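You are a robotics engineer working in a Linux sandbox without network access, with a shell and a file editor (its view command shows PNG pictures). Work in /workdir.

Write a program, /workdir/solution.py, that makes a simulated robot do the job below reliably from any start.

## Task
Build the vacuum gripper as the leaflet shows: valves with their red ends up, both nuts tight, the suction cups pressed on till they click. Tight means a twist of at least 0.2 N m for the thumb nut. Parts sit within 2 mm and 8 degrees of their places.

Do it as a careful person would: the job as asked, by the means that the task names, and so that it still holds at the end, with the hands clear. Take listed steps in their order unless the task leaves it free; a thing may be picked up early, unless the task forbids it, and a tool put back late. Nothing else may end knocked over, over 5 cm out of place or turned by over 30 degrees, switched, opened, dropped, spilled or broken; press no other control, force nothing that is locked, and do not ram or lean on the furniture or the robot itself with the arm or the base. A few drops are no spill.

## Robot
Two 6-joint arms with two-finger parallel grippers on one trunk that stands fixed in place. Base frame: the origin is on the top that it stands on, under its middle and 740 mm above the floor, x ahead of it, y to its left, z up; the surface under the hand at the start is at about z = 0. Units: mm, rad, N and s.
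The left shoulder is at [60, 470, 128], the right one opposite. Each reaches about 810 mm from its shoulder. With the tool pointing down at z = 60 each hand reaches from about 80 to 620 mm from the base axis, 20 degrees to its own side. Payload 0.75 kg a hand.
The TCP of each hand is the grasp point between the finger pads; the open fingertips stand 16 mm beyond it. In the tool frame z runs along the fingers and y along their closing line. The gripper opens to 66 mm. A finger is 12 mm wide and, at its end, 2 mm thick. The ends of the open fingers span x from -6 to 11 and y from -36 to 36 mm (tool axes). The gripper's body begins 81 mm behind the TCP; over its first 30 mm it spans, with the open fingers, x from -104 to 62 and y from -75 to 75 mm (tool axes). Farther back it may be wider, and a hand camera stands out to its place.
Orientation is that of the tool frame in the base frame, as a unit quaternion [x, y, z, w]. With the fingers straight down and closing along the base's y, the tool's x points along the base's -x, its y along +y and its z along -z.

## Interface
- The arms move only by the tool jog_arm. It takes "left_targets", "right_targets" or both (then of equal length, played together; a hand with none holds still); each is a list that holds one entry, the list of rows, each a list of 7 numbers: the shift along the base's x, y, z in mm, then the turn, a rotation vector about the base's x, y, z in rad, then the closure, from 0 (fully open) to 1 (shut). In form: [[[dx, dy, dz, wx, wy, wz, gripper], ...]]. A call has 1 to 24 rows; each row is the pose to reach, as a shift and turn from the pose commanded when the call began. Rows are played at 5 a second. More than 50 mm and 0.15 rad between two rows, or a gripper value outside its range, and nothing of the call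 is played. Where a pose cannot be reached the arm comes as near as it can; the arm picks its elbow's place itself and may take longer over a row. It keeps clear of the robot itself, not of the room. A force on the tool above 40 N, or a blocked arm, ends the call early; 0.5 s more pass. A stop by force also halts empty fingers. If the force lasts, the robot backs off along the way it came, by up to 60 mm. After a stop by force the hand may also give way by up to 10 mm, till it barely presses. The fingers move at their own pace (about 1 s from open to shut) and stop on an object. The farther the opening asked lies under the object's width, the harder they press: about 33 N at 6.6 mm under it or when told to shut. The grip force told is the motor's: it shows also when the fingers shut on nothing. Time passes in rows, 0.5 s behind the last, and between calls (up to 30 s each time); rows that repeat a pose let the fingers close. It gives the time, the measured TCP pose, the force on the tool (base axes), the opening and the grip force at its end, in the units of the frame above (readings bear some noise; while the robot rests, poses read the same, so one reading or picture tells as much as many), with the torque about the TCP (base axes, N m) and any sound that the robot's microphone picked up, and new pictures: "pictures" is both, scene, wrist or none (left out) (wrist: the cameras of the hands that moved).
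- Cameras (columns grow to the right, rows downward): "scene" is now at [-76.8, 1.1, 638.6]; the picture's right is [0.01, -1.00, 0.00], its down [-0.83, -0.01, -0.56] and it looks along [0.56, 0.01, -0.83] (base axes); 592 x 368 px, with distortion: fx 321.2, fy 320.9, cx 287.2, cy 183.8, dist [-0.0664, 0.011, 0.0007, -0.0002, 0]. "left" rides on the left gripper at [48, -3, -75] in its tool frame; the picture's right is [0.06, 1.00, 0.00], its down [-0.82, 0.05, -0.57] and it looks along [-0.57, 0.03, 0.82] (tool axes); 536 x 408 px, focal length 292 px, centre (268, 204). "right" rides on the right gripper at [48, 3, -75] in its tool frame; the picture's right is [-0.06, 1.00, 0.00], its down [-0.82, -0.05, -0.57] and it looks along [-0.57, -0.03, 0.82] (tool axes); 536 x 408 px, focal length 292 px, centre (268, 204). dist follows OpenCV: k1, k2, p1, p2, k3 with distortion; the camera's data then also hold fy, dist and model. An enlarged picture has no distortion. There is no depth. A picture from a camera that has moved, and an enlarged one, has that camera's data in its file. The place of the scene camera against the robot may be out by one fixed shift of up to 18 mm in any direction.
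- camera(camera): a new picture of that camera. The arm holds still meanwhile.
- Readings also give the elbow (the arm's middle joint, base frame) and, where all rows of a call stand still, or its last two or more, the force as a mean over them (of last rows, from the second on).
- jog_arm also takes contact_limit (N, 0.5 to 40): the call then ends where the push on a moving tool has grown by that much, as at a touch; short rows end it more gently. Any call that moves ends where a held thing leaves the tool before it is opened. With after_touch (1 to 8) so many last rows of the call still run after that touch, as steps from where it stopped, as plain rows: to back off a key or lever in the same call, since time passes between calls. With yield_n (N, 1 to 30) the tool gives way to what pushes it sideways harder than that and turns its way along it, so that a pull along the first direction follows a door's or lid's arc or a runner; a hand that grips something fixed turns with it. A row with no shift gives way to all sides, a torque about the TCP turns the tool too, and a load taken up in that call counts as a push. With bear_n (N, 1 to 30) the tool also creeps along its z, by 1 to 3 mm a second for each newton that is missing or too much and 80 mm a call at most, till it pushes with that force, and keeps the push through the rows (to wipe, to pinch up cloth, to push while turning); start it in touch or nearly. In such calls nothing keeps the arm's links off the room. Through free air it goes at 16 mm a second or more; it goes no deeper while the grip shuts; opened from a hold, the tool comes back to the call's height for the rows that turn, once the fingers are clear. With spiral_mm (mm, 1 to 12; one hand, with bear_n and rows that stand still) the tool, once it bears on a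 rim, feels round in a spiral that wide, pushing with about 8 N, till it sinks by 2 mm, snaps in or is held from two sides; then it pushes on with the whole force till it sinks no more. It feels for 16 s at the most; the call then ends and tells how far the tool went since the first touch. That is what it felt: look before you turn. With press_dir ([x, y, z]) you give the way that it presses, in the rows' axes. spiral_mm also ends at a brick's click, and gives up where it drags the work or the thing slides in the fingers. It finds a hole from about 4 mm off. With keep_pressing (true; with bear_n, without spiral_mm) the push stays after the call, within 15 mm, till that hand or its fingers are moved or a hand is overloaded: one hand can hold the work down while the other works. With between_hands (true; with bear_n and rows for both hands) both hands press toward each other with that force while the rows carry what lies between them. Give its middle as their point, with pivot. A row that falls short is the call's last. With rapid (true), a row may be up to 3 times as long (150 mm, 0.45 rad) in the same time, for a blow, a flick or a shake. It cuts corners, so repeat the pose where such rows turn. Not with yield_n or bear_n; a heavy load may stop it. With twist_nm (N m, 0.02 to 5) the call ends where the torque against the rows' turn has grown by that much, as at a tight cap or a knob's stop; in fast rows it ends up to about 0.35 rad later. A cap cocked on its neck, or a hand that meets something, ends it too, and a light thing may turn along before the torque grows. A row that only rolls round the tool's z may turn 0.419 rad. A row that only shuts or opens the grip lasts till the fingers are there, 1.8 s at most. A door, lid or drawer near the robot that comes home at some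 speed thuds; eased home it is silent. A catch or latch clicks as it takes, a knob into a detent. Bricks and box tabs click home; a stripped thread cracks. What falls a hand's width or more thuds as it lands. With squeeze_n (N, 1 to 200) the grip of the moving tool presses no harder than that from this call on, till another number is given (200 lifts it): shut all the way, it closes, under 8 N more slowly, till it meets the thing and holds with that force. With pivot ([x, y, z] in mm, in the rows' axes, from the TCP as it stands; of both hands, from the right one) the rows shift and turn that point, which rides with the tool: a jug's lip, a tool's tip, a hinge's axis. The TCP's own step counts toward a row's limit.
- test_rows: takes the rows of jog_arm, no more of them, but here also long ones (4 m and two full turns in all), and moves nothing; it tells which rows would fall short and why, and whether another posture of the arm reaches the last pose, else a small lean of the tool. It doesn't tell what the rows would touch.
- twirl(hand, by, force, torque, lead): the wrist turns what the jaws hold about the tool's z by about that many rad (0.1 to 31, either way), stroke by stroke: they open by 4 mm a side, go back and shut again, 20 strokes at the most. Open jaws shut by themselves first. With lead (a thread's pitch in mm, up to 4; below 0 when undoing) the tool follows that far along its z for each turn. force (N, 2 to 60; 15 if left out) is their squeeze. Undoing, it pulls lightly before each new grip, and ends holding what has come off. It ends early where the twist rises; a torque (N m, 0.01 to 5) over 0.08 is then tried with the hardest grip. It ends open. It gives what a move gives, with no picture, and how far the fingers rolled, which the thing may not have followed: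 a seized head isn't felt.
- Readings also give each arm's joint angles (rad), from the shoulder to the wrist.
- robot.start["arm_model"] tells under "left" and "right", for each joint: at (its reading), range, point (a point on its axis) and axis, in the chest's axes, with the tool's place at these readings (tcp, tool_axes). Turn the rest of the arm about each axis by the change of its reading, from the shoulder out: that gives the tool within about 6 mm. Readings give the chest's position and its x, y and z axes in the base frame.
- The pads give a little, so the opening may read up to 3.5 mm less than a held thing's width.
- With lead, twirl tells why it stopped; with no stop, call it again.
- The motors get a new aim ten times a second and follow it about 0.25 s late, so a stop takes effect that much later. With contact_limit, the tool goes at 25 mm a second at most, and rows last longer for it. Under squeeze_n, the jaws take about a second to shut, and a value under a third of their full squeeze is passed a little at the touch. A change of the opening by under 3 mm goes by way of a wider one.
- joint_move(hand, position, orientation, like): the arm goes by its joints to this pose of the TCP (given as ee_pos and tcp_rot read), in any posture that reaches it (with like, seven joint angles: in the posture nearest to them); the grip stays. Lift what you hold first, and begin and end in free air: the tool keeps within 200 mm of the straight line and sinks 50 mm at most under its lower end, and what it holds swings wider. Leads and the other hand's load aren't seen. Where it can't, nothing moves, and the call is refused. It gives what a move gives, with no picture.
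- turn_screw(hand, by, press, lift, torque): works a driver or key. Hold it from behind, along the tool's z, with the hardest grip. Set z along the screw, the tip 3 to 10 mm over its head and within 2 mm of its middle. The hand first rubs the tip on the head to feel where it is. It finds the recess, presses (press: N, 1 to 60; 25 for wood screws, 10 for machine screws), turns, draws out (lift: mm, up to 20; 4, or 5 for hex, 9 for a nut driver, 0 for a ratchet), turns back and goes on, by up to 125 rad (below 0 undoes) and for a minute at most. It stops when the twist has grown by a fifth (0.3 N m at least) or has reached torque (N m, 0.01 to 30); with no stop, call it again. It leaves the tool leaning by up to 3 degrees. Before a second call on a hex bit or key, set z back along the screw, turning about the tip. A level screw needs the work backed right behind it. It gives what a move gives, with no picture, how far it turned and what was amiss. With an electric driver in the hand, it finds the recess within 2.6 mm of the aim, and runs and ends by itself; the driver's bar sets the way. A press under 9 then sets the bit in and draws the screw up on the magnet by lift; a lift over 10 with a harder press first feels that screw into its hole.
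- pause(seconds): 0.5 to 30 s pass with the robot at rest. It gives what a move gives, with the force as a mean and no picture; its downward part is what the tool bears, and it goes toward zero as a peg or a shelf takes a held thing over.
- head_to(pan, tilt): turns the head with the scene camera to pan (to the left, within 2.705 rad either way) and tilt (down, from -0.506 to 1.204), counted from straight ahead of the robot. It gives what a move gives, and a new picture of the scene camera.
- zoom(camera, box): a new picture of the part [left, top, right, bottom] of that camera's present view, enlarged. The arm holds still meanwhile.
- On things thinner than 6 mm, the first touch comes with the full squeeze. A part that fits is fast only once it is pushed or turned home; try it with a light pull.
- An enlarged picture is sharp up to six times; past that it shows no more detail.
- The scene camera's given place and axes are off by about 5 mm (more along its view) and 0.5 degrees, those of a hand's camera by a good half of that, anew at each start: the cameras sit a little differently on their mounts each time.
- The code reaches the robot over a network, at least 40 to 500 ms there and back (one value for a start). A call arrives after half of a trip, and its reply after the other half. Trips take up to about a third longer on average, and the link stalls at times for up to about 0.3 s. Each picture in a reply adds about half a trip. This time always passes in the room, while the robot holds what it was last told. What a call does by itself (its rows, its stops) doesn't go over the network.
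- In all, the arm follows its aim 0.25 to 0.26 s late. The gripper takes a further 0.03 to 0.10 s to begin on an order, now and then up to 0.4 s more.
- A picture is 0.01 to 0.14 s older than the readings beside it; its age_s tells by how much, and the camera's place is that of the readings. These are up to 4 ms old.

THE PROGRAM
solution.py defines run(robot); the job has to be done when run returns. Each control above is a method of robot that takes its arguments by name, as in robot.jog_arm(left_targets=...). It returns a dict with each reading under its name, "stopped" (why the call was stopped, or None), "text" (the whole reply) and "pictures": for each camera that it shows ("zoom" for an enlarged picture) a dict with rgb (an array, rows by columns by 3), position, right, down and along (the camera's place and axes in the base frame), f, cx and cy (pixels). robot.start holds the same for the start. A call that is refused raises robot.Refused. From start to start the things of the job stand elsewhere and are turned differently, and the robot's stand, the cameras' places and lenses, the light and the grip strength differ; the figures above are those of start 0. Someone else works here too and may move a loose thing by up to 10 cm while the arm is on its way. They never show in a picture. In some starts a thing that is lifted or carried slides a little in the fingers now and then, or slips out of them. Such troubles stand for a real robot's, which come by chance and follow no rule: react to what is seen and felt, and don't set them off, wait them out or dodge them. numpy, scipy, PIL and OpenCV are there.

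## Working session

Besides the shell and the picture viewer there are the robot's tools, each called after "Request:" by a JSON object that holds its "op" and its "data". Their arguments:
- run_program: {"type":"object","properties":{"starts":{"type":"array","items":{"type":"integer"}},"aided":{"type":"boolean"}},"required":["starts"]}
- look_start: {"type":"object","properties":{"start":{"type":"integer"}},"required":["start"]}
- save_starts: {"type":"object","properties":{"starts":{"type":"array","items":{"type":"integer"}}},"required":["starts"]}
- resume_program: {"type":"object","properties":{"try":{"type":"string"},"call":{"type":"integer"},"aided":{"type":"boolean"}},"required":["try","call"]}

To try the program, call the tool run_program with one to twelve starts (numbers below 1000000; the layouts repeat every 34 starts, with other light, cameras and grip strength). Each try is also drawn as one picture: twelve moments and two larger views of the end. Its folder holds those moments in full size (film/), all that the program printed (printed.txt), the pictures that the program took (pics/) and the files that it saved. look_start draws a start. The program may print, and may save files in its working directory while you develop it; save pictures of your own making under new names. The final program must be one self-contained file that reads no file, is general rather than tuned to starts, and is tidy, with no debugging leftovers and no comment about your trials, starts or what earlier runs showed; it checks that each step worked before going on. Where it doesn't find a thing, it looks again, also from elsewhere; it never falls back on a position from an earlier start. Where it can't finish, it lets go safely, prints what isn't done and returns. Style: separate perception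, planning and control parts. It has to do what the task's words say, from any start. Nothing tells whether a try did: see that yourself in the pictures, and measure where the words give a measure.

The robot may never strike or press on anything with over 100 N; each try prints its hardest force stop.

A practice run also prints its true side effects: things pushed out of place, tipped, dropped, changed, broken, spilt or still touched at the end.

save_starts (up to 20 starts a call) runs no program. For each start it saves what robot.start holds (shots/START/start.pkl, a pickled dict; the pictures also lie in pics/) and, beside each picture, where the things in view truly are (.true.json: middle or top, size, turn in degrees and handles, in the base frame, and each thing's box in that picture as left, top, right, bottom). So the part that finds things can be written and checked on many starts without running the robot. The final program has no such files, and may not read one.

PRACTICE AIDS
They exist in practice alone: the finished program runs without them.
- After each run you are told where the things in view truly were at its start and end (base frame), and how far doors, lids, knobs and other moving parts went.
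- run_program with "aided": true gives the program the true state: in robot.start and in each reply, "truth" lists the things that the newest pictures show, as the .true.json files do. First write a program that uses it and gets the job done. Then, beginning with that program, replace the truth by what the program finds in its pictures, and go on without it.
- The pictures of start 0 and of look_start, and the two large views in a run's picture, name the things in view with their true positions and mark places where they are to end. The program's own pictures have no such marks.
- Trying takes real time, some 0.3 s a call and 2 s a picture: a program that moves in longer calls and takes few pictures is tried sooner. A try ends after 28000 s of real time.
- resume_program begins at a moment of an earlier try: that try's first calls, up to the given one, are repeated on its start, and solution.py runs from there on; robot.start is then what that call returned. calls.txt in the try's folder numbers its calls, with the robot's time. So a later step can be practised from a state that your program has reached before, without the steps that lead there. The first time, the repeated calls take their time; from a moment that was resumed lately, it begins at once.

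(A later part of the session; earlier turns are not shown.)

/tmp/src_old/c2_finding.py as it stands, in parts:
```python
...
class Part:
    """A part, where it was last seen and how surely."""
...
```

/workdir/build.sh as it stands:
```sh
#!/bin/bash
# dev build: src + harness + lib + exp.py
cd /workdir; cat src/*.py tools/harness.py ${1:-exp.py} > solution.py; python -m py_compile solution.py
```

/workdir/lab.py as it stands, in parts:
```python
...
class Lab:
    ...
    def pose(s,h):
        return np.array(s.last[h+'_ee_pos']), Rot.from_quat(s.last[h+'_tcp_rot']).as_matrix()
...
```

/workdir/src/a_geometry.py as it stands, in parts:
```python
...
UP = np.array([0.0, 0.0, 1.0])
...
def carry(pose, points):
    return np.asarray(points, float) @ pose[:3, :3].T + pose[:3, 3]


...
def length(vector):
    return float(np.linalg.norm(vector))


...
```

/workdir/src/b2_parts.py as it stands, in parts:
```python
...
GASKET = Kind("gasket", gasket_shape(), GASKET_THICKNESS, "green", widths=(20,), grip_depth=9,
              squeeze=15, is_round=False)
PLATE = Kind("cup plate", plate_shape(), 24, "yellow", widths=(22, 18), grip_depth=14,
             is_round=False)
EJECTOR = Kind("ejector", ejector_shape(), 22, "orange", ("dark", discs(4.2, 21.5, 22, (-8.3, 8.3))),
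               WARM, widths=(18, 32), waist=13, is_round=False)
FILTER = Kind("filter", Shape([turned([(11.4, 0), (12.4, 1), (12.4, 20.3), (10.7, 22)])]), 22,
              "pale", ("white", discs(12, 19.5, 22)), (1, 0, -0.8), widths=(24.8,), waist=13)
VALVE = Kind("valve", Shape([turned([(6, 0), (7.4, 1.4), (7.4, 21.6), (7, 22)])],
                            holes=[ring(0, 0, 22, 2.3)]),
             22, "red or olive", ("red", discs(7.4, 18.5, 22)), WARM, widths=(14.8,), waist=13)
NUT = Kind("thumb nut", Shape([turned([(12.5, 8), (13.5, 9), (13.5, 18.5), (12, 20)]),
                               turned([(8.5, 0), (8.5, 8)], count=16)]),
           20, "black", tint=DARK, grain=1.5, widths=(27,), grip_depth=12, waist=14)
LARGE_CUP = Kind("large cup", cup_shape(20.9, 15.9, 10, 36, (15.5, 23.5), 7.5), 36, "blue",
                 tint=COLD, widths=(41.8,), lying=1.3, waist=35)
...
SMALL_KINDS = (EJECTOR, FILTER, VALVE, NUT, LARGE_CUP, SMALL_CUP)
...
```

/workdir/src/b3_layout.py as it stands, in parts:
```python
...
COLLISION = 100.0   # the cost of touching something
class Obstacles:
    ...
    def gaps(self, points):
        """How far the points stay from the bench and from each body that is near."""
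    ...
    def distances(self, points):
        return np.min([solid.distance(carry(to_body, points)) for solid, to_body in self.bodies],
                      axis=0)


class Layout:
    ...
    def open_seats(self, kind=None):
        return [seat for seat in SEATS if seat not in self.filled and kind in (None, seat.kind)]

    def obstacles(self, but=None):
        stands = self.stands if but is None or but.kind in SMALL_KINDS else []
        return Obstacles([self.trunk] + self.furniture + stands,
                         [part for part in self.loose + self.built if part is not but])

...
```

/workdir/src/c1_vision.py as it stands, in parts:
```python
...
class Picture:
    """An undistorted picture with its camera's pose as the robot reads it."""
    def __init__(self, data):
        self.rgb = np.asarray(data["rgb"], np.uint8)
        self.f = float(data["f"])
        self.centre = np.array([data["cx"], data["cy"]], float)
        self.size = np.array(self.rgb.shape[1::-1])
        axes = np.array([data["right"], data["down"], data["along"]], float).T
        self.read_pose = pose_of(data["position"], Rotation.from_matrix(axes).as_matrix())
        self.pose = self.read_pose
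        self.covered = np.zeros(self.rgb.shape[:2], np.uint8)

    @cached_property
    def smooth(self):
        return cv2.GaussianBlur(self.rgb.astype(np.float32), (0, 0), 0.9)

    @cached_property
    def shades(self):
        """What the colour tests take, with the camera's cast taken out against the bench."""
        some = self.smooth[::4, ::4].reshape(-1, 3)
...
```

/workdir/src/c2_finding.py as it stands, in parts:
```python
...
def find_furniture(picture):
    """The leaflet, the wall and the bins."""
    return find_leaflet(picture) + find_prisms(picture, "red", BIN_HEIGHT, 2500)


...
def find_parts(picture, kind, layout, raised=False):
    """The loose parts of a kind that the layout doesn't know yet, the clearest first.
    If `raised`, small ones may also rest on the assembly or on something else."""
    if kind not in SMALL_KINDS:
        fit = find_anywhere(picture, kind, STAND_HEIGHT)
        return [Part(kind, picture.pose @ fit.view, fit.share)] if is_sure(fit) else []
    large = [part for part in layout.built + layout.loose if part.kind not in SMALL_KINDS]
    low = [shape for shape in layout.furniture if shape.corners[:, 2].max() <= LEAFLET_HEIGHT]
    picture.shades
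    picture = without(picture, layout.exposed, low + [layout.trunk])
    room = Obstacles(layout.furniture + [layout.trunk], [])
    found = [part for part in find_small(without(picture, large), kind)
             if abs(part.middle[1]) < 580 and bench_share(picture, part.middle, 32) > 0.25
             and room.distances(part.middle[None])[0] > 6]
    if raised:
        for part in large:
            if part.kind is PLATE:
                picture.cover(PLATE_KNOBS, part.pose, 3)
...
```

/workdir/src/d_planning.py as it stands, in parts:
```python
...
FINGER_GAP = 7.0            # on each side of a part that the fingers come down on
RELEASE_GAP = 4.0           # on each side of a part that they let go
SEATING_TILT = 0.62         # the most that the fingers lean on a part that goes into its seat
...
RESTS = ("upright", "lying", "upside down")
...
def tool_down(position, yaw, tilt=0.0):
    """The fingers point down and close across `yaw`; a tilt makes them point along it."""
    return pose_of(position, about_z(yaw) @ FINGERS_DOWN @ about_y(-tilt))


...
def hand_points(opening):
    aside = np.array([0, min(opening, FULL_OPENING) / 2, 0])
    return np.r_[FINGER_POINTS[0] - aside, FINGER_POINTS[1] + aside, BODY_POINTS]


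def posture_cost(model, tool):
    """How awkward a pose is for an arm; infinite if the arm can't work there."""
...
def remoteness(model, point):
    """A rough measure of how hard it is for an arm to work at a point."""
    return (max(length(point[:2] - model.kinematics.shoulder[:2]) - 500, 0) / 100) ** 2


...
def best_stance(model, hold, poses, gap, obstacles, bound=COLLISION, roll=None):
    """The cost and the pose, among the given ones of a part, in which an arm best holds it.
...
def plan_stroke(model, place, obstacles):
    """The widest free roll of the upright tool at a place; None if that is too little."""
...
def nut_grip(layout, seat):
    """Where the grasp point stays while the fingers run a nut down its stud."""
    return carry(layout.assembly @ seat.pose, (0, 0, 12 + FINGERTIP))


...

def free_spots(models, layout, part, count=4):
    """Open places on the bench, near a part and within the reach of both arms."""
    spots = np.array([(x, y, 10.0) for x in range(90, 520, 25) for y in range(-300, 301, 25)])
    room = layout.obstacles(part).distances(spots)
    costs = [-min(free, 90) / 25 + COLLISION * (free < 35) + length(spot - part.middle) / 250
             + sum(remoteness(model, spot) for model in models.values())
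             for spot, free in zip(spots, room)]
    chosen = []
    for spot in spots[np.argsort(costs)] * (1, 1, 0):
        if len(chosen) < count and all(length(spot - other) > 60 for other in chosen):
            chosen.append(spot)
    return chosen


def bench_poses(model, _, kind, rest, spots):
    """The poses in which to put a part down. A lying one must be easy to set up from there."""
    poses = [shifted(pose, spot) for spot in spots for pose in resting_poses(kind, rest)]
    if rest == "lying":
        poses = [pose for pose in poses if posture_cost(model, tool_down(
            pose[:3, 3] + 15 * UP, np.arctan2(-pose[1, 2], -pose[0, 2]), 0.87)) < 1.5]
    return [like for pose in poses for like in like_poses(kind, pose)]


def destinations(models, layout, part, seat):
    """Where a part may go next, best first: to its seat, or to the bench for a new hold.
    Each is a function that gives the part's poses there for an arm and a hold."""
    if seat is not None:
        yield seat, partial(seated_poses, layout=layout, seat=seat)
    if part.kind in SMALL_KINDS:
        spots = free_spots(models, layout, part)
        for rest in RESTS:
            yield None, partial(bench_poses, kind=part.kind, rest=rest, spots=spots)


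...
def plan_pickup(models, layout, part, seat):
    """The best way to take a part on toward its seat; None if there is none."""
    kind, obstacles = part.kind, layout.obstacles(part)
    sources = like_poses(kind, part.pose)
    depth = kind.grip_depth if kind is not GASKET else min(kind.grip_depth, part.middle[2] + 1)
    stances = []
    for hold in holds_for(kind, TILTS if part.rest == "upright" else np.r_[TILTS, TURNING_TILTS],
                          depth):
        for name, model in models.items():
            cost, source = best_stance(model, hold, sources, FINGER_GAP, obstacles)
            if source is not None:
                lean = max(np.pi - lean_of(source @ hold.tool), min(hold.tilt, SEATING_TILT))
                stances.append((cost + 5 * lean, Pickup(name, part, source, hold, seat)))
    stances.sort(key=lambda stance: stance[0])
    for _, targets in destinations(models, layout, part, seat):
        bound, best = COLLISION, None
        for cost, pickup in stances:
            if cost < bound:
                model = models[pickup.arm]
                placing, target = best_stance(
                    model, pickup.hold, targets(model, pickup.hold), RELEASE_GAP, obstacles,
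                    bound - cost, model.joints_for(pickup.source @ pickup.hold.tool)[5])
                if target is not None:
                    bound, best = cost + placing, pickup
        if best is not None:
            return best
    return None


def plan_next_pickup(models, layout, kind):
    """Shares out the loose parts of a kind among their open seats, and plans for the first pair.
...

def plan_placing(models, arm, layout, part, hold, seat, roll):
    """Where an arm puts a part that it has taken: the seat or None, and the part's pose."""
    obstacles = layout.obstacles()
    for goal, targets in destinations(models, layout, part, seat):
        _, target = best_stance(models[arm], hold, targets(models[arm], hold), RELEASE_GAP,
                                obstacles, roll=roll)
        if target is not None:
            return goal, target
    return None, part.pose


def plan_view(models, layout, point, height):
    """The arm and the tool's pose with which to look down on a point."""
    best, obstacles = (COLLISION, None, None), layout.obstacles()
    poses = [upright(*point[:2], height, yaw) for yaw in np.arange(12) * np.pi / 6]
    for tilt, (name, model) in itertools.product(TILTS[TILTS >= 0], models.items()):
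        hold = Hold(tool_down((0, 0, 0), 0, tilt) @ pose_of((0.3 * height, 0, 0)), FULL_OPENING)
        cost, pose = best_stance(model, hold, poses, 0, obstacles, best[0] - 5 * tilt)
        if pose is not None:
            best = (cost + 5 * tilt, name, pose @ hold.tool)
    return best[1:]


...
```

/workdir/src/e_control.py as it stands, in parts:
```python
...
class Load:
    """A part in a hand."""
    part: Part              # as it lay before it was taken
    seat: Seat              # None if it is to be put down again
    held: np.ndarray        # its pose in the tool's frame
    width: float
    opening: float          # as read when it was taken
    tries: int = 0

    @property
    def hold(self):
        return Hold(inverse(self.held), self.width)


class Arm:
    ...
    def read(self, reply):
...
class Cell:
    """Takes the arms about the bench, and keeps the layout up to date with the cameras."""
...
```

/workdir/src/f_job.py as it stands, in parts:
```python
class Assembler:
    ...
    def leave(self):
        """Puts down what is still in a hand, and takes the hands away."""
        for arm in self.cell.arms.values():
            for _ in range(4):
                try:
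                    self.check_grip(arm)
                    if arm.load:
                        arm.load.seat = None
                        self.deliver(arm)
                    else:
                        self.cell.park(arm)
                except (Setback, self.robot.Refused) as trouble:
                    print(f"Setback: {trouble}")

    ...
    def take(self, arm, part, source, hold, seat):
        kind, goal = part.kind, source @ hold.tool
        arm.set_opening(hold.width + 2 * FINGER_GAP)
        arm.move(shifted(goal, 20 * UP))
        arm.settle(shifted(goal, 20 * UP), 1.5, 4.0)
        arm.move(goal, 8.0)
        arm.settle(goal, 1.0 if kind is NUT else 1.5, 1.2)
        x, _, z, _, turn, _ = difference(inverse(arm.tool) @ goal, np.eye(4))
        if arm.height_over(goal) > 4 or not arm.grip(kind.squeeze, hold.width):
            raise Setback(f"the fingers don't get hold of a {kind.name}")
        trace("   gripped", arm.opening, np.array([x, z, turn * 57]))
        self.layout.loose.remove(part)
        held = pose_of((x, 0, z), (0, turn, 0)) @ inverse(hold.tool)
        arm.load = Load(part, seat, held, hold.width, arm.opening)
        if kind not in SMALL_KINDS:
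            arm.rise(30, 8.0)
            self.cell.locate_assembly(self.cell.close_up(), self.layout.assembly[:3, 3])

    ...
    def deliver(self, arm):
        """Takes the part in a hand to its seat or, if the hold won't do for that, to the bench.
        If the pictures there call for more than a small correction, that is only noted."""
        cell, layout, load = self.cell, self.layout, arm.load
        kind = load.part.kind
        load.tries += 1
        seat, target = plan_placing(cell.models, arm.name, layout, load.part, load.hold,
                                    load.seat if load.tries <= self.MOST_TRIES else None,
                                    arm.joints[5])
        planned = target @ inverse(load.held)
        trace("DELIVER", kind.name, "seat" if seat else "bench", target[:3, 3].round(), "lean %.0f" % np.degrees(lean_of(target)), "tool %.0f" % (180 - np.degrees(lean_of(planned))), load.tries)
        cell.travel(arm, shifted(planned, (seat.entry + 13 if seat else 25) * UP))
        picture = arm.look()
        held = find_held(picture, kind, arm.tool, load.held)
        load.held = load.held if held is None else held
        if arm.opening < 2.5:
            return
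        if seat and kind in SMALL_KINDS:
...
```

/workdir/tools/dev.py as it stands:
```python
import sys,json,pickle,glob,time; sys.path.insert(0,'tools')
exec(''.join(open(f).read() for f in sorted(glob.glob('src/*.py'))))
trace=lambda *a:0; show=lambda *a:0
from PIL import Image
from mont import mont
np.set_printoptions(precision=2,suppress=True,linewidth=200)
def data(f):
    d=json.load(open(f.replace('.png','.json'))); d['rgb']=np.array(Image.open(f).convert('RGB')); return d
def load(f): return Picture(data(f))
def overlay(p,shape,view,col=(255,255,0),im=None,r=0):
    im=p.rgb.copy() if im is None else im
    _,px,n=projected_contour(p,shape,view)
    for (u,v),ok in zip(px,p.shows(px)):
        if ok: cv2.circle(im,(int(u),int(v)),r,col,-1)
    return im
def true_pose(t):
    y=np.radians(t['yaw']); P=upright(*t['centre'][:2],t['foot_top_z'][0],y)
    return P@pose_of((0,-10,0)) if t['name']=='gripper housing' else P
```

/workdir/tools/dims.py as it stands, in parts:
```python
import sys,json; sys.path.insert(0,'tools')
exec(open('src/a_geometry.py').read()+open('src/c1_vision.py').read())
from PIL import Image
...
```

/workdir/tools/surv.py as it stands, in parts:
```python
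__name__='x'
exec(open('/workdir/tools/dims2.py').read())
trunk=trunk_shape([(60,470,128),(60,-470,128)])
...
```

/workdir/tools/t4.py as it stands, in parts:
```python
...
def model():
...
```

```bash
cd /workdir && python - <<'E'
p='src/c1_vision.py'; s=open(p).read()
s=s.replace('''        self.covered = np.zeros(self.rgb.shape[:2], np.uint8)

    @cached_property
    def smooth(self):
        return cv2.GaussianBlur(self.rgb.astype(np.float32), (0, 0), 0.9)

    @cached_property
    def shades(self):
''','''        self.covered = np.zeros(self.rgb.shape[:2], np.uint8)
        self.smooth = cv2.GaussianBlur(self.rgb.astype(np.float32), (0, 0), 0.9)
        self.shades = self._shades()

    def _shades(self):
''')
open(p,'w').write(s)
p='src/c2_finding.py'; s=open(p).read()
s=s.replace("    picture.shades\n","")
open(p,'w').write(s)
E
cat > tools/plan_all.py <<'E'
__name__='x'
exec(open('/workdir/tools/dims2.py').read())
trace=lambda *a:0; show=lambda *a:0
class Stub:
    def __init__(s,n): s.start=pickle.load(open(f'shots/{n}/start.pkl','rb'))
NAMES={'check valve':VALVE,'cup plate':PLATE,'ejector cartridge':EJECTOR,'fiber gasket':GASKET,'filter cartridge':FILTER,'large suction cup':LARGE_CUP,'thumb nut':NUT}
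def setup(n):
    cell=Cell(Stub(n)); L=cell.layout
    T=json.load(open(f'shots/{n}/pics/000_scene.true.json'))['things']
    for t in T:
        if 'housing' in t['name']: L.assembly=true_pose(t)
        else: L.loose.append(Part(NAMES[t['name']],true_pose(t)))
    L.furniture=find_furniture(Picture(cell.robot.start['pictures']['scene']))
    return cell,L
if sys.argv[1:]:
  for n in map(int,sys.argv[1:]):
    cell,L=setup(n); out=[]; t0=time.process_time()
    while L.open_seats():
        kind=L.open_seats()[0].kind
        if not any(p.kind is kind for p in L.loose): L.filled.append(L.open_seats()[0]); continue
        try: pk=plan_next_pickup(cell.models,L,kind)
        except Setback as e: out.append('FAIL '+kind.name); L.filled.append(L.open_seats()[0]); continue
        L.loose.remove(pk.part); m=cell.models[pk.arm]
        seat,target=plan_placing(cell.models,pk.arm,L,pk.part,pk.hold,pk.seat,0)
        g=L.obstacles().gaps(carry(target@pk.hold.tool,hand_points(pk.hold.width+8)))
        g0=L.obstacles().gaps(carry(pk.source@pk.hold.tool,hand_points(pk.hold.width+14))).min()
        s='%s%s%d'%(kind.name[0],pk.arm[0].upper(),round(np.degrees(pk.hold.tilt)))
        if np.sort(g)[1 if kind in (VALVE,EJECTOR,FILTER) and seat else 0]<5: s+='!%d'%np.sort(g)[1 if kind in (VALVE,EJECTOR,FILTER) and seat else 0]
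        if g0<6: s+='?%d'%g0
        if seat is None: s+='>relay%s'%target[:2,3].round(); L.loose.append(Part(kind,target))
        else:
            if kind is NUT: st=plan_stroke(m,nut_grip(L,seat),L.obstacles()); s+='(%.1f)'%(st.last-st.first)
            L.filled.append(seat)
        out.append(s)
        if len(out)>30: break
    print(n,' '.join(out),'%.1fs'%(time.process_time()-t0))
E
python tools/plan_all.py $(seq 0 19)
```

```text
0 eL0 fL0 vL16 vL8!1 vL24!3 vL0 vL0!2 vL0!2 gL0 cR8 tR0(4.8) tL0(4.8) lL24 lR0 lR0 3.4s
1 eL16 fL0 vL24!1 vR8!1 vL8 vL0 vL0!2 vL0!2 gL8 cR0 tR16>relay[140.  50.] tR0(4.8) tL0(4.8) lL8 lR0 lR0 3.7s
2 eR0 fL0 vL32!3 vR24!3 vL8 vL0 vL24!3 vL0!2 gL0 cR0 tL0(4.8) tR0(4.8) lR8 lR0 lR0 3.2s
3 eL0 fL0 vL24!3 vL8!1 vL0!2 vL0!2 vL0 vL0 gL0 cR16 tL0(4.8) tL0(4.8) lR0 lL0 lR0 3.7s
4 eL0 fL0 vL24 vR0!1 vL8!1 vL0!1 vL8!1 vL0 gL0 cR0 tR16>relay[415. -75.] tR0(4.8) tR0(1.8) lR0 lR0 lR0 3.8s
5 eL0 fL0 vL24!3 vR8!1 vL0!2 vL0 vL0!2 vL0 gL0 cR0 tL0(4.8) tR0(4.8) lL0 lR0 lR0 4.1s
6 eL0 fL16 vR24!3 vL8 vL0!1 vL0 vR0!1 vL16!2 gL0 cR0 tL24>relay[165. 150.] tL0>relay[165. 150.] tL0>relay[165. 150.] tL0>relay[165. 150.] tL0>relay[165. 150.] tL0>relay[165. 150.] tL0>relay[165. 150.] tL0>relay[165. 150.] tL0>relay[165. 150.] tL0>relay[165. 150.] tL0>relay[165. 150.] tL0>relay[165. 150.] tL0>relay[165. 150.] tL0>relay[165. 150.] tL0>relay[165. 150.] tL0>relay[165. 150.] tL0>relay[165. 150.] tL0>relay[165. 150.] tL0>relay[165. 150.] tL0>relay[165. 150.] tL0>relay[165. 150.] 8.6s
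7 eL16 fL0 vR24!3 vL24!3 vL8 vL0 vL0!1 vL0!1 gL0 cR0 tR16>relay[415.   0.] tL16>relay[415.   0.] tL16>relay[415.   0.] tL16>relay[415.   0.] tL16>relay[415.   0.] tL16>relay[415.   0.] tL16>relay[415.   0.] tL16>relay[415.   0.] tL16>relay[415.   0.] tL16>relay[415.   0.] tL16>relay[415.   0.] tL16>relay[415.   0.] tL16>relay[415.   0.] tL16>relay[415.   0.] tL16>relay[415.   0.] tL16>relay[415.   0.] tL16>relay[415.   0.] tL16>relay[415.   0.] tL16>relay[415.   0.] tL16>relay[415.   0.] tL16>relay[415.   0.] 9.4s
8 eL0 fL8 vR24!3 vL0 vR0!2 vL8!1 vL24!3 vR0 gL0 cR0 tR24>relay[365.  25.] tR0(4.8) tL0(4.8) lR0 lR0 lR0 4.3s
9 eL16 fL8 vL8!1 vR8 vL0 vR8!1 vL0!2 vR0!2 gL16 cR0 tR0(3.0) tR0(4.8) lL24 lR0 lR0 4.8s
10 eL0 fL0 vL8!1 vL0!1 vL0!1 vL24!3 vL0 vL0 gL0 cR8 tL0(4.8) tR0(4.8) lL24 lR8 lR8 3.7s
11 eL32 fL32 vR24!3 vL24!3 vL0!2 vL24!3 vL0 vL0 gL0 cR8 tR0(4.8) tL0(4.8) lL16 lR0 lR0 4.1s
12 eL8 fL8 vL24!3 vL24!3 vL16 vL8!1 vL0 vL0!2 gL8 cR0 tL0(4.8) tR0(4.8) lR8 lR0 lR0 3.1s
13 eL0 fL0 vL24!3 vL8 vL8!1 vL0!2 vL0 vL8!1 gL0 cR0 tL0(4.0) tR0(4.8) lL24 lR8 lR0 3.7s
14 eL0 fL0 vR24!3 vL0!1 vL0!1 vL0!1 vL0 vL0 gL0 cR8 tL0(4.8) tL0(4.8) lL0 lR0 lR0 3.7s
15 eL24 fR8 vR8!1 vL0 vR0 vR0!2 vL0!2 vL0!2 gL0 cR0 tL16>relay[165. 150.] tR0(4.8) tL0(4.8) lL0 lR0 lR0 5.5s
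16 eL0 fL0 vL24!3 vR24!3 vL0!2 vL0!2 vL0 vL0 gL0 cR0 tL0(4.8) tL0(4.8) lR16 lR0 lR0 3.8s
17 eL0 fL0 vR16 vL24!3 vR0!2 vL0!2 vL24!3 vL0 gL0 cR8 tL16>relay[215. -75.] tL0(4.8) tR0(4.2) lR16 lR8 lR0 3.9s
18 eL0 fL0 vR24!3 vR0!2 vL0 vL24!3 vL0!2 vL0 gL0 cR0 tL0>relay[340.  25.] tL0(4.8) tR0(4.8) lR8 lR0 lR0 4.2s
19 eL0 fL0 vL24!3 vL0 vL24!3 vL0!1 vL0!1 vL0 gL0 cR16 tL0(4.8) tL0(4.8) lR32 lR8 lR0 3.7s
```

```bash
cd /workdir && python - <<'E'
p='src/d_planning.py'; s=open(p).read()
i=s.index("def free_spots"); j=s.index("def bench_poses")
s=s[:i]+'''def free_spots(models, layout, part, seat, count=4):
    """Open places on the bench near a part, within easy reach of the arm next to its seat."""
    spots = np.array([(x, y, 10.0) for x in range(90, 520, 25) for y in range(-400, 401, 25)])
    giver, taker = (min(models.values(), key=lambda model: length(model.kinematics.shoulder - point))
                    for point in (part.middle, (layout.assembly @ seat.pose)[:3, 3]))
    room = layout.obstacles(part).distances(spots)
    costs = [-min(free, 80) / 25 + COLLISION * (free < 35) + length(spot - part.middle) / 250
             + remoteness(giver, spot) + 8 * remoteness(taker, spot)
             for spot, free in zip(spots, room)]
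    chosen = []
    for index in np.argsort(costs):
        spot = spots[index] * (1, 1, 0)
        if len(chosen) < count and all(length(spot - other) > 50 for other in chosen) and (
                posture_cost(taker, tool_down(spot + 80 * UP, 0.0)) < np.inf):
            chosen.append(spot)
    return chosen


'''+s[j:]
s=s.replace('''def destinations(models, layout, part, seat):
    """Where a part may go next, best first: to its seat, or to the bench for a new hold.
    Each is a function that gives the part's poses there for an arm and a hold."""
    if seat is not None:
        yield seat, partial(seated_poses, layout=layout, seat=seat)
    if part.kind in SMALL_KINDS:
        spots = free_spots(models, layout, part)
        for rest in RESTS:
            yield None, partial(bench_poses, kind=part.kind, rest=rest, spots=spots)
''','''def destinations(models, layout, part, seat):
    """Where a part may go next, best first: to its seat, or to the bench for a new hold.
    Each is a function that gives the part's poses there for an arm and a hold."""
    yield partial(seated_poses, layout=layout, seat=seat)
    if part.kind in SMALL_KINDS:
        spots = free_spots(models, layout, part, seat)
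        for rest in RESTS:
            yield partial(bench_poses, kind=part.kind, rest=rest, spots=spots)
''')
s=s.replace("    for _, targets in destinations(models, layout, part, seat):","    for targets in destinations(models, layout, part, seat):")
i=s.index("def plan_placing"); j=s.index("def plan_view")
s=s[:i]+'''def plan_placing(models, arm, layout, part, hold, seat, roll, may_seat=True):
    """Where an arm puts a part that it has taken: whether in its seat, and in what pose.
    If there is no better place, the part goes back to where it was."""
    obstacles = layout.obstacles()
    for rank, targets in enumerate(destinations(models, layout, part, seat)):
        if rank > 0 or may_seat:
            _, target = best_stance(models[arm], hold, targets(models[arm], hold), RELEASE_GAP,
                                    obstacles, roll=roll)
            if target is not None:
                return rank == 0, target
    return False, part.pose


'''+s[j:]
s=s.replace("RELEASE_GAP = 4.0 ","RELEASE_GAP = 3.0 ")
open(p,'w').write(s)
p='src/e_control.py'; s=open(p).read()
s=s.replace('''    part: Part              # as it lay before it was taken
    seat: Seat              # None if it is to be put down again
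''','''    part: Part              # as it lay before it was taken
    seat: Seat
''').replace('''    tries: int = 0
''','''    tries: int = 0
    may_seat: bool = True   # otherwise it is to be put down again
''')
open(p,'w').write(s)
p='src/f_job.py'; s=open(p).read()
s=s.replace("arm.load.seat = None","arm.load.may_seat = False").replace("            load.seat = None","            load.may_seat = False")
s=s.replace('''        seat, target = plan_placing(cell.models, arm.name, layout, load.part, load.hold,
                                    load.seat if load.tries <= self.MOST_TRIES else None,
                                    arm.joints[5])
''','''        load.may_seat &= load.tries <= self.MOST_TRIES
        to_seat, target = plan_placing(cell.models, arm.name, layout, load.part, load.hold,
                                       load.seat, arm.joints[5], load.may_seat)
        seat = load.seat if to_seat else None
''')
s=s.replace("        self.layout.loose.remove(part)\n        held","        self.layout.loose.remove(part)\n        held").replace("arm.load = Load(part, seat, held","arm.load = Load(Part(kind, source), seat, held")
open(p,'w').write(s)
E
sed -i 's/if seat is None: s+=/if not seat: s+=/; s/L.filled.append(seat)/L.filled.append(pk.seat)/; s/nut_grip(L,seat)/nut_grip(L,pk.seat)/; s/pk.hold.width+8/pk.hold.width+6/' tools/plan_all.py; python tools/plan_all.py 1 4 6 7 8 15 17 18; ./build.sh; python tools/surv.py 2>&1 | tail -3
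```

```text
1 eL16 fL0 vL24!1 vR24!4 vL8 vL0 vL0!2 vL0!2 gL8 cR0 tR16>relay[ 390. -275.] tL0(4.8) tR0(4.8) lL8 lR0 lR0 3.5s
4 eL0 fL0 vL24 vR0!1 vL0!1 vL0!1 vL0!1 vL0 gL0 cR0 tR24>relay[190. 150.] tL0(4.8) tR0(1.8) lR0 lR0 lR0 3.9s
6 eL0 fL16 vR24!4 vL8 vL0!1 vL0 vR0!1 vL0!1 gL0 cR0 tL24>relay[115.  25.] tL0(4.8) tR0(4.8) lL16 lR0 lR0 4.0s
7 eL16 fL0 vR24!4 vL24!4 vL8 vL0 vL0!1 vL0!1 gL0 cR0 tR16>relay[ 265. -250.] tL0(4.8) tR0(4.8) lR8 lR0 lR0 3.8s
8 eL0 fL8 vR24!4 vL0 vR0!2 vL0!2 vL0!2 vR0 gL0 cR0 tR24>relay[ 340. -200.] tL0(4.8) tR0(4.8) lR0 lR0 lR0 4.0s
15 eL24 fR8 vR8!1 vL0 vR0 vR0!2 vL0!2 vL0!2 gL0 cR0 tL16>relay[465. 225.] tR0(4.8) tL0(4.8) lL0 lR0 lR0 5.3s
17 eL0 fL0 vR16 vL24!4 vR0!2 vL0!2 vL0!2 vL0 gL0 cR8 tR16>relay[190. -50.] tR0(4.2) tL0(4.8) lR16 lR8 lR0 3.8s
18 eL0 fL0 vR8!1 vR0!2 vL0 vL24!4 vL0!2 vL0 gL0 cR0 tL0>relay[315.   0.] tL0(4.8) tR0(4.8) lR8 lR0 lR0 4.0s
  File "/workdir/tools/surv.py", line 9, in <module>
    fit=find_anywhere(p,k); p.cover(k.shape,p.pose@fit.view,3)
TypeError: find_anywhere() missing 1 required positional argument: 'level'
```

Request:
{"op": "run_program", "data": {"starts": [3,5], "aided": true}}

```text
start 3: the program ran to its end; ended at 405 s after 284 calls; force stops 0; side effects: vg gasket is still touched; picture: runs/021_start3/film.png
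truly, at the start (base frame, mm): gripper housing middle [290.0, 60.0, 24.0], turned -90.0 degrees; check valve middle [487.0, 44.0, 11.0], turned 173.0 degrees; check valve middle [519.0, 416.0, 11.0], turned 14.0 degrees; check valve middle [464.0, 224.0, 11.0], turned 86.0 degrees; check valve middle [439.0, 46.0, 11.0], turned -104.0 degrees; check valve middle [474.0, 320.0, 11.0], turned 32.0 degrees; check valve middle [402.0, 197.0, 11.0], turned 97.0 degrees; filter cartridge middle [385.0, 264.0, 11.0], turned 58.0 degrees; ejector cartridge middle [376.0, 333.0, 11.0], turned -139.0 degrees; fiber gasket middle [218.0, 345.0, 16.0], turned -74.0 degrees; cup plate middle [179.0, -252.0, 26.0], turned -114.0 degrees; thumb nut middle [546.0, 356.0, 10.0], turned 128.0 degrees; thumb nut middle [407.0, 124.0, 10.0], turned 125.0 degrees; large suction cup middle [144.0, 109.0, 18.0], turned 31.0 degrees; large suction cup middle [425.0, -262.0, 18.0], turned 81.0 degrees; large suction cup middle [406.0, -116.0, 18.0], turned -177.0 degrees
truly, at the end (base frame, mm): gripper housing middle [290.0, 60.0, 24.0], turned -90.0 degrees; check valve middle [312.0, -8.0, 17.0], turned -172.0 degrees; check valve middle [312.0, 127.0, 17.0], turned 15.0 degrees; check valve middle [248.0, 59.0, 17.0], turned 146.0 degrees; check valve middle [248.0, -9.0, 17.0], turned 150.0 degrees; check valve middle [312.0, 59.0, 17.0], turned 32.0 degrees; check valve middle [248.0, 128.0, 17.0], turned 113.0 degrees; filter cartridge middle [280.0, 98.0, 17.0], turned 28.0 degrees; ejector cartridge middle [280.0, 22.0, 17.0], turned -90.0 degrees; fiber gasket middle [227.0, 352.0, 47.0], turned -78.0 degrees; cup plate middle [179.0, -252.0, 26.0], turned -114.0 degrees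; thumb nut middle [546.0, 356.0, 10.0], turned 128.0 degrees; thumb nut middle [407.0, 124.0, 10.0], turned 125.0 degrees; large suction cup middle [144.0, 109.0, 18.0], turned 31.0 degrees; large suction cup middle [425.0, -262.0, 18.0], turned 81.0 degrees; large suction cup middle [406.0, -116.0, 18.0], turned -177.0 degrees
Setback: the gasket isn't to be seen over the housing
Setback: the gasket isn't to be seen over the housing
Setback: the gasket isn't to be seen over the housing
Setback: the gasket isn't to be seen over the housing
Setback: a gasket isn't where it was seen
Setback: no hand can take the gasket where it is
Setback: no hand can take the gasket where it is
Setback: no hand can take the gasket where it is
Not done: gasket, cup plate, thumb nut, thumb nut, large cup, large cup, large cup, large cup, small cup, small cup

start 5: the program ran to its end; ended at 1261 s after 696 calls; force stops 0; side effects: none; picture: runs/021_start5/film.png
truly, at the start (base frame, mm): gripper housing middle [240.0, 10.0, 24.0], turned -90.0 degrees; check valve middle [422.0, -63.0, 11.0], turned -22.0 degrees; check valve middle [425.0, 99.0, 11.0], turned 174.0 degrees; check valve middle [101.0, 128.0, 11.0], turned -25.0 degrees; check valve middle [391.0, 211.0, 11.0], turned 38.0 degrees; check valve middle [414.0, 438.0, 11.0], turned 175.0 degrees; check valve middle [421.0, 339.0, 11.0], turned 99.0 degrees; filter cartridge middle [436.0, 146.0, 11.0], turned -43.0 degrees; ejector cartridge middle [407.0, 297.0, 11.0], turned -98.0 degrees; fiber gasket middle [241.0, 270.0, 16.0], turned -92.0 degrees; cup plate middle [252.0, -266.0, 26.0], turned -87.0 degrees; thumb nut middle [436.0, 198.0, 10.0], turned -110.0 degrees; thumb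 nut middle [82.0, -74.0, 10.0], turned -105.0 degrees; large suction cup middle [362.0, -314.0, 18.0], turned -22.0 degrees; large suction cup middle [490.0, -302.0, 18.0], turned -159.0 degrees; large suction cup middle [354.0, 64.0, 18.0], turned -29.0 degrees
truly, at the end (base frame, mm): gripper housing middle [239.0, 10.0, 24.0], turned -90.0 degrees; fiber gasket middle [229.0, 9.0, 32.0], turned -90.0 degrees; cup plate middle [228.0, 9.0, 45.0], turned -90.0 degrees; thumb nut middle [230.0, 115.0, 49.0], turned 31.0 degrees; thumb nut middle [229.0, -95.0, 49.0], turned 102.0 degrees; large suction cup middle [197.0, 78.0, 60.0], turned 113.0 degrees; large suction cup middle [260.0, -59.0, 60.0], turned -15.0 degrees; large suction cup middle [261.0, 77.0, 60.0], turned -56.0 degrees; large suction cup middle [196.0, -58.0, 60.0], turned 164.0 degrees; small suction cup middle [260.0, 9.0, 58.0], turned -41.0 degrees; small suction cup middle [196.0, 10.0, 58.0], turned 105.0 degrees; plate rest middle [252.0, -266.0, 7.0], turned -87.0 degrees; gasket rest middle [241.0, 270.0, 7.0], turned -92.0 degrees; parts carton middle [637.0, 440.0, 32.0], turned -90.0 degrees; parts bin middle [625.0, 440.0, 38.0], turned -92.0 degrees; parts carton middle [637.0, -540.0, 32.0], turned -87.0 degrees
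Setback: a large cup isn't where it was seen
The gripper is built.
```

```bash
cd /workdir; cut -c1-190 runs/021_start3/log.txt | awk '/FETCH gasket/{p=1} p' | head -60; ls runs/021_start3/o_* | tail -22 | tr '\n' ' '
```

```text
 239.6 #177 FETCH gasket left tilt 0 20 upright [211. 345.  16.] seat [0. 0.]
 243.7 #179    refined 211 214
 243.7 #179    seen [-1.16  0.29  0.35  0.13  0.17 -0.05] upright 0.99
 247.4 #182    gripped 19.5 [-0.21  0.22  0.09]
 248.8 #184    assembly [ 1.18 -0.02 -0.89] 0.16 573 627
 248.8 #184 DELIVER gasket seat [275.  59.  30.] lean 0 tool 0 1
 253.2 #186    held gasket [ -1.21   0.14  -0.85   0.02 -12.46  -0.31] 64 109
 253.2 #186 DELIVER gasket seat [275.  59.  30.] lean 0 tool 12 2
 255.4 #188    held gasket [-0.01  0.01  0.12  0.09 -0.53 -0.09] 66 109
 258.2 #192    layer [-0.48 -0.34 -0.82 -0.88 -0.08  1.42] 94 329
 258.2 #192 SETBACK the gasket isn't to be seen over the housing []
 263.7 #197 survey cup98 thu90 thu82 lar97 lar93 lar92 lar92 sma83 sma73 2 4
 263.7 #197 DELIVER gasket seat [274.  59.  30.] lean 0 tool 13 3
 270.6 #199    held gasket [-0.01 -0.03 -0.03  0.1   0.35 -0.24] 64 109
 272.6 #202    layer [ 0.4  -0.73 -0.11 -0.57 -0.38  2.6 ] 149 321
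 272.6 #202 SETBACK the gasket isn't to be seen over the housing []
 278.1 #207 survey cup98 thu91 thu82 lar97 lar93 lar92 lar91 sma83 sma74 2 4
 278.1 #207 DELIVER gasket seat [274.  59.  30.] lean 0 tool 13 4
 285.2 #209    held gasket [-0.03  0.05 -0.09  0.01  0.32 -0.06] 68 108
 287.2 #212    layer [ 0.35 -0.43 -0.72 -0.81 -0.49  2.05] 137 323
 287.2 #212 SETBACK the gasket isn't to be seen over the housing []
 292.7 #217 survey cup98 thu89 thu81 lar97 lar93 lar92 lar91 sma83 sma74 2 4
 292.7 #217 DELIVER gasket seat [274.  59.  30.] lean 0 tool 12 5
 299.8 #219    held gasket [-0.05  0.    0.01  0.05  0.22 -0.05] 67 108
 302.5 #223    layer [ 0.39 -0.53 -0.53 -0.61 -0.36  2.06] 154 323
 302.5 #223 SETBACK the gasket isn't to be seen over the housing []
 308.1 #228 survey cup98 thu90 thu81 lar97 lar93 lar92 lar91 sma83 sma73 2 4
 308.1 #228 DELIVER gasket bench [210. 345.  15.] lean 0 tool 12 6
 314.5 #230    held gasket [ 2.72 -0.01  5.35  0.03 13.44  0.01] 23 104
 317.6 #232      lower [ 1.04 -1.19  8.5 ] [1.3, -3.3, 10.1] 13.7 0
 319.1 #233      lower [ 1.84 -0.99  3.56] [3.1, -2.6, 14.5] 13.0 0
 320.0 #234      lower [ 2.62 -0.83  2.13] [2.0, -1.0, 25.7] 12.8 1
 320.8 #235      lower [ 3.1  -0.89  1.36] [2.5, -0.7, 37.1] 13.0 2
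 322.9 #237 FETCH gasket left tilt 0 20 upright [210. 345.  16.] seat [0. 0.]
 324.9 #239    refined 112 271
 324.9 #239 SETBACK a gasket isn't where it was seen [('fiber gasket', [224.0, 353.0, 47.0], 24)]
 328.6 #244 survey gas71 cup98 thu89 thu81 lar97 lar93 lar92 lar91 sma83 sma73 2 4
 328.6 #244 SETBACK no hand can take the gasket where it is [('fiber gasket', [223.0, 354.0, 48.0], 25)]
 328.6 #248 survey cup98 thu87 thu81 lar97 lar93 lar93 lar91 sma83 sma73 2 4
 400.9 #279 SETBACK no hand can take the gasket where it is [('fiber gasket', [226.0, 352.0, 47.0], 25)]
 404.1 #284 survey gas70 cup98 thu89 thu79 lar97 lar93 lar92 lar92 sma83 sma74 2 4
 404.1 #284 SETBACK no hand can take the gasket where it is [('fiber gasket', [227.0, 352.0, 47.0], 25)]
 404.1 #284 END ['gasket', 'cup plate', 'thumb nut', 'thumb nut', 'large cup', 'large cup', 'large cup', 'large cup', 'small cup', 'small cup'] cpu 33.02
runs/021_start3/o_0169_held_valve.jpg runs/021_start3/o_0177_seated_valve.jpg runs/021_start3/o_0179_sight_gasket.jpg runs/021_start3/o_0184_assembly.jpg runs/021_start3/o_0186_held_gasket.jpg runs/021_start3/o_0188_held_gasket.jpg runs/021_start3/o_0192_layer.jpg runs/021_start3/o_0197_survey.jpg runs/021_start3/o_0199_held_gasket.jpg runs/021_start3/o_0202_layer.jpg runs/021_start3/o_0207_survey.jpg runs/021_start3/o_0209_held_gasket.jpg runs/021_start3/o_0212_layer.jpg runs/021_start3/o_0217_survey.jpg runs/021_start3/o_0219_held_gasket.jpg runs/021_start3/o_0223_layer.jpg runs/021_start3/o_0228_survey.jpg runs/021_start3/o_0230_held_gasket.jpg runs/021_start3/o_0239_sight_gasket.jpg runs/021_start3/o_0244_survey.jpg runs/021_start3/o_0248_survey.jpg runs/021_start3/o_0284_survey.jpg 
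```

```bash
cd /workdir && cut -c1-170 runs/021_start5/log.txt | grep -v "lower\|refined" | awk '/FETCH gasket/{p=1} p' | head -130
```

```text
 347.1 #186 FETCH gasket left tilt 0 20 upright [245. 269.  16.] seat [0. 0.]
 352.4 #188    seen [ 3.91  0.01  0.81 -0.13 -0.09  0.06] upright 0.99
 359.3 #192    gripped 19.7 [-0.21 -0.34 -0.1 ]
 361.0 #194    assembly [-0.78 -0.28  0.04] 0.08 629 636
 361.0 #194 DELIVER gasket seat [234.   8.  30.] lean 0 tool 0 1
 366.3 #196    held gasket [ 0.33 -0.09 -0.75  0.08 -0.03 -0.07] 99 106
 370.9 #200    layer [-0.98 -0.09  0.73  0.12 -0.06  0.14] 248 270
 372.8 #202    layer [ 0.37 -0.2  -0.05  0.02 -0.39  0.01] 210 270
 385.4 #211    in seat [-0.7  -0.59  0.57  0.11  0.36 -0.07] 310 333
 385.4 #211    seated True ('fiber gas', [-5.1, 0.6, 0.5], 0)
 385.4 #211 FETCH cup plate right tilt 0 18 upright [ 256. -268.   25.] seat [0. 0.]
 397.0 #214    seen [ 1.7   0.83  0.19  0.19 -0.33 -0.07] upright 0.93
 402.8 #217    gripped 17.8 [-0.46  0.34  0.22]
 404.6 #219    assembly [-0.79 -0.52  0.54] -0.13 464 480
 404.6 #219 DELIVER cup plate seat [233.   8.  33.] lean 0 tool 0 1
 410.6 #221    held cup plate [-0.67 -0.1  -1.96  0.07 -0.23 -0.1 ] 64 85
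 418.5 #227    layer [-0.23 -0.59  0.84  0.06  0.37  0.35] 245 248
 425.5 #233    layer [ 0.56  0.01 -0.12 -0.02  0.07 -0.06] 239 241
 441.2 #245    in seat [-0.02  0.29  0.16  0.04  0.96  0.03] 299 307
 441.2 #245    seated True ('cup plate', [-4.4, 2.1, 0.0], 0)
 441.2 #245 FETCH thumb nut right tilt 0 27 upright [ 86. -76.  10.] seat [105.   0.]
 448.7 #247    seen [ 0.23 -0.16  0.78  0.   -0.   -0.  ] upright 1.0
 453.9 #250    gripped 25.7 [-0.36 -0.72  0.04]
 453.9 #250 DELIVER thumb nut seat [233. -97.  39.] lean 0 tool 0 1
 465.0 #253    held thumb nut [ 0.91 -0.02  1.74 -0.   -0.01  0.  ] 58 58
 465.0 #253    assembly [1.1  0.89 0.85] -0.03 65 67
 473.3 #259    nut set [ 0.74 -0.22  7.12] [-1.2, -1.1, 5.7] -2.4 2.4
 481.9 #262    back [1.69 0.49 3.86] lean 0.5
 487.2 #264    forth [0.5  1.12 2.6 ] lean 0.4 turned 4.8 twist 0.03 [0.3, -2.1, 9.6] 26.2
 492.0 #266    back [-0.99  0.27 -0.71] lean 0.7
 498.2 #268    forth [ 0.57 -0.38 -1.76] lean 0.7 turned 9.6 twist 0.00 [0.0, -0.3, -0.3] 26.2
 503.0 #270    back [ 0.73 -1.44 -2.04] lean 0.9
 508.7 #272    forth [-0.4  -1.55 -2.6 ] lean 1.2 turned 14.4 twist 0.06 [-2.3, -3.9, -0.1] 26.2
 513.6 #274    back [-1.5  -0.99 -0.96] lean 1.3
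 518.8 #276    forth [-0.7  -0.8  -1.01] lean 1.2 turned 19.1 twist 0.04 [-1.0, -2.3, 0.7] 26.2
 523.6 #278    back [ 0.22 -0.1   0.58] lean 1.1
 528.8 #280    forth [-0.82  0.43 -0.2 ] lean 1.2 turned 23.9 twist 0.03 [-1.3, -1.4, 0.3] 26.2
 533.7 #282    back [-0.07  0.18  0.09] lean 1.2
 538.9 #284    forth [-0.79  1.17 -0.65] lean 1.0 turned 28.7 twist 0.05 [-0.7, 0.3, -0.2] 26.2
 543.7 #286    back [-0.27  0.82 -0.19] lean 1.0
 549.0 #288    [jog_arm] stopped in row 12 (right hand): the torque grew by the amount asked; the commanded pose is now the measured one stopped in row 12 (right hand): t
 549.0 #288    forth [-0.71  0.4  -0.76] lean 1.1 turned 33.1 twist -0.17 [-2.0, -0.6, 0.3] 26.2
 563.7 #298    tighten [0.   0.15 0.19 0.25 0.18 0.28 0.33] 0.04 True
 566.9 #301    in seat [-0.57 -0.79 -0.11  0.05 -0.06 -0.01] 103 103
 566.9 #301    seated True ('thumb nut', [-5.1, 1.2, 0.0], 0)
 566.9 #301 FETCH thumb nut left tilt 0 27 upright [438. 196.  10.] seat [-105.    0.]
 576.6 #304    seen [ 5.43 -0.43  0.6  -0.01  0.   -0.  ] upright 1.0
 583.4 #308    gripped 25.9 [-0.5  -0.33 -0.2 ]
 583.4 #308 DELIVER thumb nut seat [235. 114.  39.] lean 0 tool 0 1
 592.6 #311    held thumb nut [-0.03 -0.03 -0.41 -0.   -0.01 -0.  ] 58 59
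 592.6 #311    assembly [ 0.61 -1.04 -0.22] -0.44 71 76
 601.6 #317    nut set [-0.94  0.66  6.71] [-1.0, 3.0, 14.0] -2.4 2.4
 610.7 #320    back [-0.12 -0.15  0.91] lean 0.6
 616.1 #322    forth [ 1.01 -0.47 -0.4 ] lean 0.4 turned 4.8 twist 0.08 [-0.6, -0.1, 1.4] 26.2
 620.9 #324    back [ 0.66 -0.15 -0.8 ] lean 0.6
 626.4 #326    forth [-0.03 -0.24 -1.77] lean 0.7 turned 9.6 twist 0.06 [-0.1, -1.2, 0.1] 26.2
 631.3 #328    back [-0.79  0.17 -1.81] lean 0.9
 636.9 #330    forth [-0.36 -0.05 -2.28] lean 0.8 turned 14.4 twist 0.03 [-0.1, 0.1, 0.3] 26.2
 641.8 #332    back [-0.09  0.6  -1.64] lean 1.0
 647.2 #334    forth [-0.67 -0.01 -1.36] lean 1.0 turned 19.1 twist 0.06 [-0.5, -0.8, -1.1] 26.2
 651.9 #336    back [0.23 0.32 0.26] lean 1.2
 657.6 #338    forth [ 0.28 -0.3   0.14] lean 1.0 turned 23.9 twist -0.03 [-0.3, -0.7, -0.9] 26.2
 662.4 #340    back [ 0.13 -0.11  0.07] lean 1.1
 667.6 #342    forth [ 0.31 -0.36  0.22] lean 1.0 turned 28.7 twist 0.04 [0.8, -0.5, 1.9] 26.2
 672.3 #344    back [-0.19 -0.55  0.58] lean 1.2
 677.8 #346    [jog_arm] stopped in row 12 (left hand): the torque grew by the amount asked; the commanded pose is now the measured one stopped in row 12 (left hand): the
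 677.8 #346    forth [ 0.87 -0.17  0.37] lean 1.0 turned 33.3 twist -0.19 [-0.3, 0.6, 1.7] 25.7
 692.8 #356    tighten [0.   0.24 0.26 0.24 0.21 0.2  0.11] 0.05 True
 696.6 #359    in seat [-0.45  0.06  0.36 -0.02 -0.02 -0.01] 102 103
 696.6 #359    seated True ('thumb nut', [-5.5, 1.3, 0.0], 0)
 696.6 #359 FETCH large cup right tilt 8 41.8 upright [ 493. -304.   18.] seat [-68. -32.]
 709.5 #363 SETBACK a large cup isn't where it was seen [('large suction cup', [416.0, -346.0, 16.0], 76)]
 714.1 #368 survey lar96 lar92 lar83 lar77 sma84 sma80 2 4
 714.1 #368 FETCH large cup right tilt 8 41.8 upright [ 401. -344.   18.] seat [-68. -32.]
 722.3 #370    seen [ 34.09   8.2    9.28  53.05 -52.98   0.39] lying 0.7
 722.3 #370 FETCH large cup left tilt 0 41.8 upright [358.  62.  18.] seat [-68.  32.]
 737.9 #373    seen [ 1.09 -0.88  1.32 -0.03 -0.02  0.  ] upright 0.99
 750.2 #381    gripped 40.5 [-0.02  0.8  -0.  ]
 750.2 #381 DELIVER large cup seat [265.  75.  42.] lean 0 tool 0 1
 753.2 #383    held large cup [-0.32 -0.05  1.15 -0.01  0.04 -0.  ] 91 107
 753.2 #383    assembly [ 1.08 -0.78  0.28] 0.0 101 105
 767.3 #393    [jog_arm] None heard: snap
 770.8 #396    in seat [ 0.17  0.35 -0.28  0.16 -0.39 -0.02] 144 146
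 770.8 #396    seated True ('large suc', [-5.0, 2.5, 0.0], 0)
 770.8 #396 FETCH large cup right tilt 0 41.8 upright [ 401. -405.   18.] seat [ 68. -32.]
 779.3 #399    seen [ 3.09 -0.46 -1.15  0.    0.05  0.01] upright 1.0
 785.9 #402    gripped 37.8 [0.19 0.23 0.04]
 785.9 #402 DELIVER large cup seat [201. -61.  42.] lean 0 tool 0 1
 790.9 #404    held large cup [-0.76 -0.15 -2.44  0.    0.17  0.  ] 86 102
 790.9 #404    assembly [-0.06  1.33 -0.14] -0.09 159 166
 802.1 #411    [jog_arm] None heard: snap
 805.2 #414    in seat [-0.06  0.01 -0.15  0.52  0.04  0.03] 146 146
 805.2 #414    seated True ('check val', [-4.0, 1.7, -43.0], 0)
 805.2 #414 FETCH large cup right tilt 0 41.8 upright [ 367. -317.   18.] seat [68. 32.]
 812.1 #416    seen [ 1.67  0.66 -0.71 -0.01  0.04 -0.01] upright 1.0
 819.5 #420    gripped 38.6 [ 0.43 -0.06  0.07]
 819.5 #420 DELIVER large cup seat [265. -60.  42.] lean 0 tool 0 1
 823.7 #422    held large cup [-5.57  0.2   5.03  0.04 -7.13  0.  ] 59 109
 823.7 #422    assembly [-0.26  0.41  0.14] -0.31 66 75
 838.1 #432 DELIVER large cup seat [265. -60.  42.] lean 0 tool 0 2
 839.3 #434    held large cup [-5.79  0.21  5.15  0.04 -7.53  0.  ] 51 109
 839.3 #434    assembly [-0.27 -0.85 -0.34] 0.02 71 73
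 852.6 #443 DELIVER large cup seat [264. -61.  42.] lean 0 tool 0 3
 853.8 #445    held large cup [-5.8   0.24  5.31  0.06 -7.55  0.  ] 48 109
 853.8 #445    assembly [-0.21 -0.12 -0.63] -0.09 68 74
 865.4 #453 DELIVER large cup seat [264. -61.  42.] lean 0 tool 0 4
 866.6 #455    held large cup [-4.63  0.34  4.35  0.09 -7.39  0.01] 42 108
 866.6 #455    assembly [ 0.5   0.53 -0.55] 0.28 61 70
 879.7 #464 DELIVER large cup seat [265. -60.  42.] lean 0 tool 0 5
 880.9 #466    held large cup [-4.23  0.26  4.35  0.07 -8.04  0.  ] 37 109
 880.9 #466    assembly [ 0.33 -0.57 -0.98] -0.21 78 87
 890.2 #472 DELIVER large cup bench [ 390. -250.    0.] lean 0 tool 0 6
 894.1 #474    held large cup [-4.69  0.22  6.34  0.07 -8.51  0.01] 29 111
 903.6 #480 FETCH large cup right tilt 8 41.8 upright [ 390. -250.   18.] seat [-68. -32.]
 905.1 #482    seen [-8.51  1.53 -0.65  0.03  0.03 -0.  ] upright 1.0
 905.1 #482 FETCH large cup right tilt 8 41.8 upright [ 381. -248.   17.] seat [-68. -32.]
 907.7 #484    seen [ 0.02  0.19 -0.31 -0.   -0.05  0.01] upright 0.99
 914.1 #487    gripped 37.5 [ 0.34 -0.03 -0.  ]
 914.1 #487 DELIVER large cup seat [203.  76.  42.] lean 0 tool 8 1
 918.7 #489    held large cup [-7.05  0.22  3.48  0.04 -8.42 -0.  ] 35 104
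 918.7 #489    assembly [-2.21  0.12 -0.57] 0.3 54 56
 931.0 #497 DELIVER large cup seat [201.  76.  42.] lean 0 tool 8 2
 932.3 #499    held large cup [ -9.21   0.16   5.23   0.05 -10.58  -0.  ] 42 98
 932.3 #499    assembly [ 0.16 -0.46 -2.15] -0.19 45 50
 941.9 #505 DELIVER large cup seat [201.  76.  42.] lean 0 tool 8 3
 943.0 #507    held large cup [-7.76  0.19  4.13  0.04 -8.99 -0.  ] 39 104
 943.0 #507    assembly [ 0.18  0.21 -1.61] -0.06 48 52
 954.9 #515 DELIVER large cup seat [201.  76.  42.] lean 0 tool 8 4
 956.3 #517    held large cup [-8.72  0.18  6.05  0.04 -9.13 -0.  ] 38 105
 956.3 #517    assembly [ 0.21  0.27 -1.16] 0.04 46 51
```

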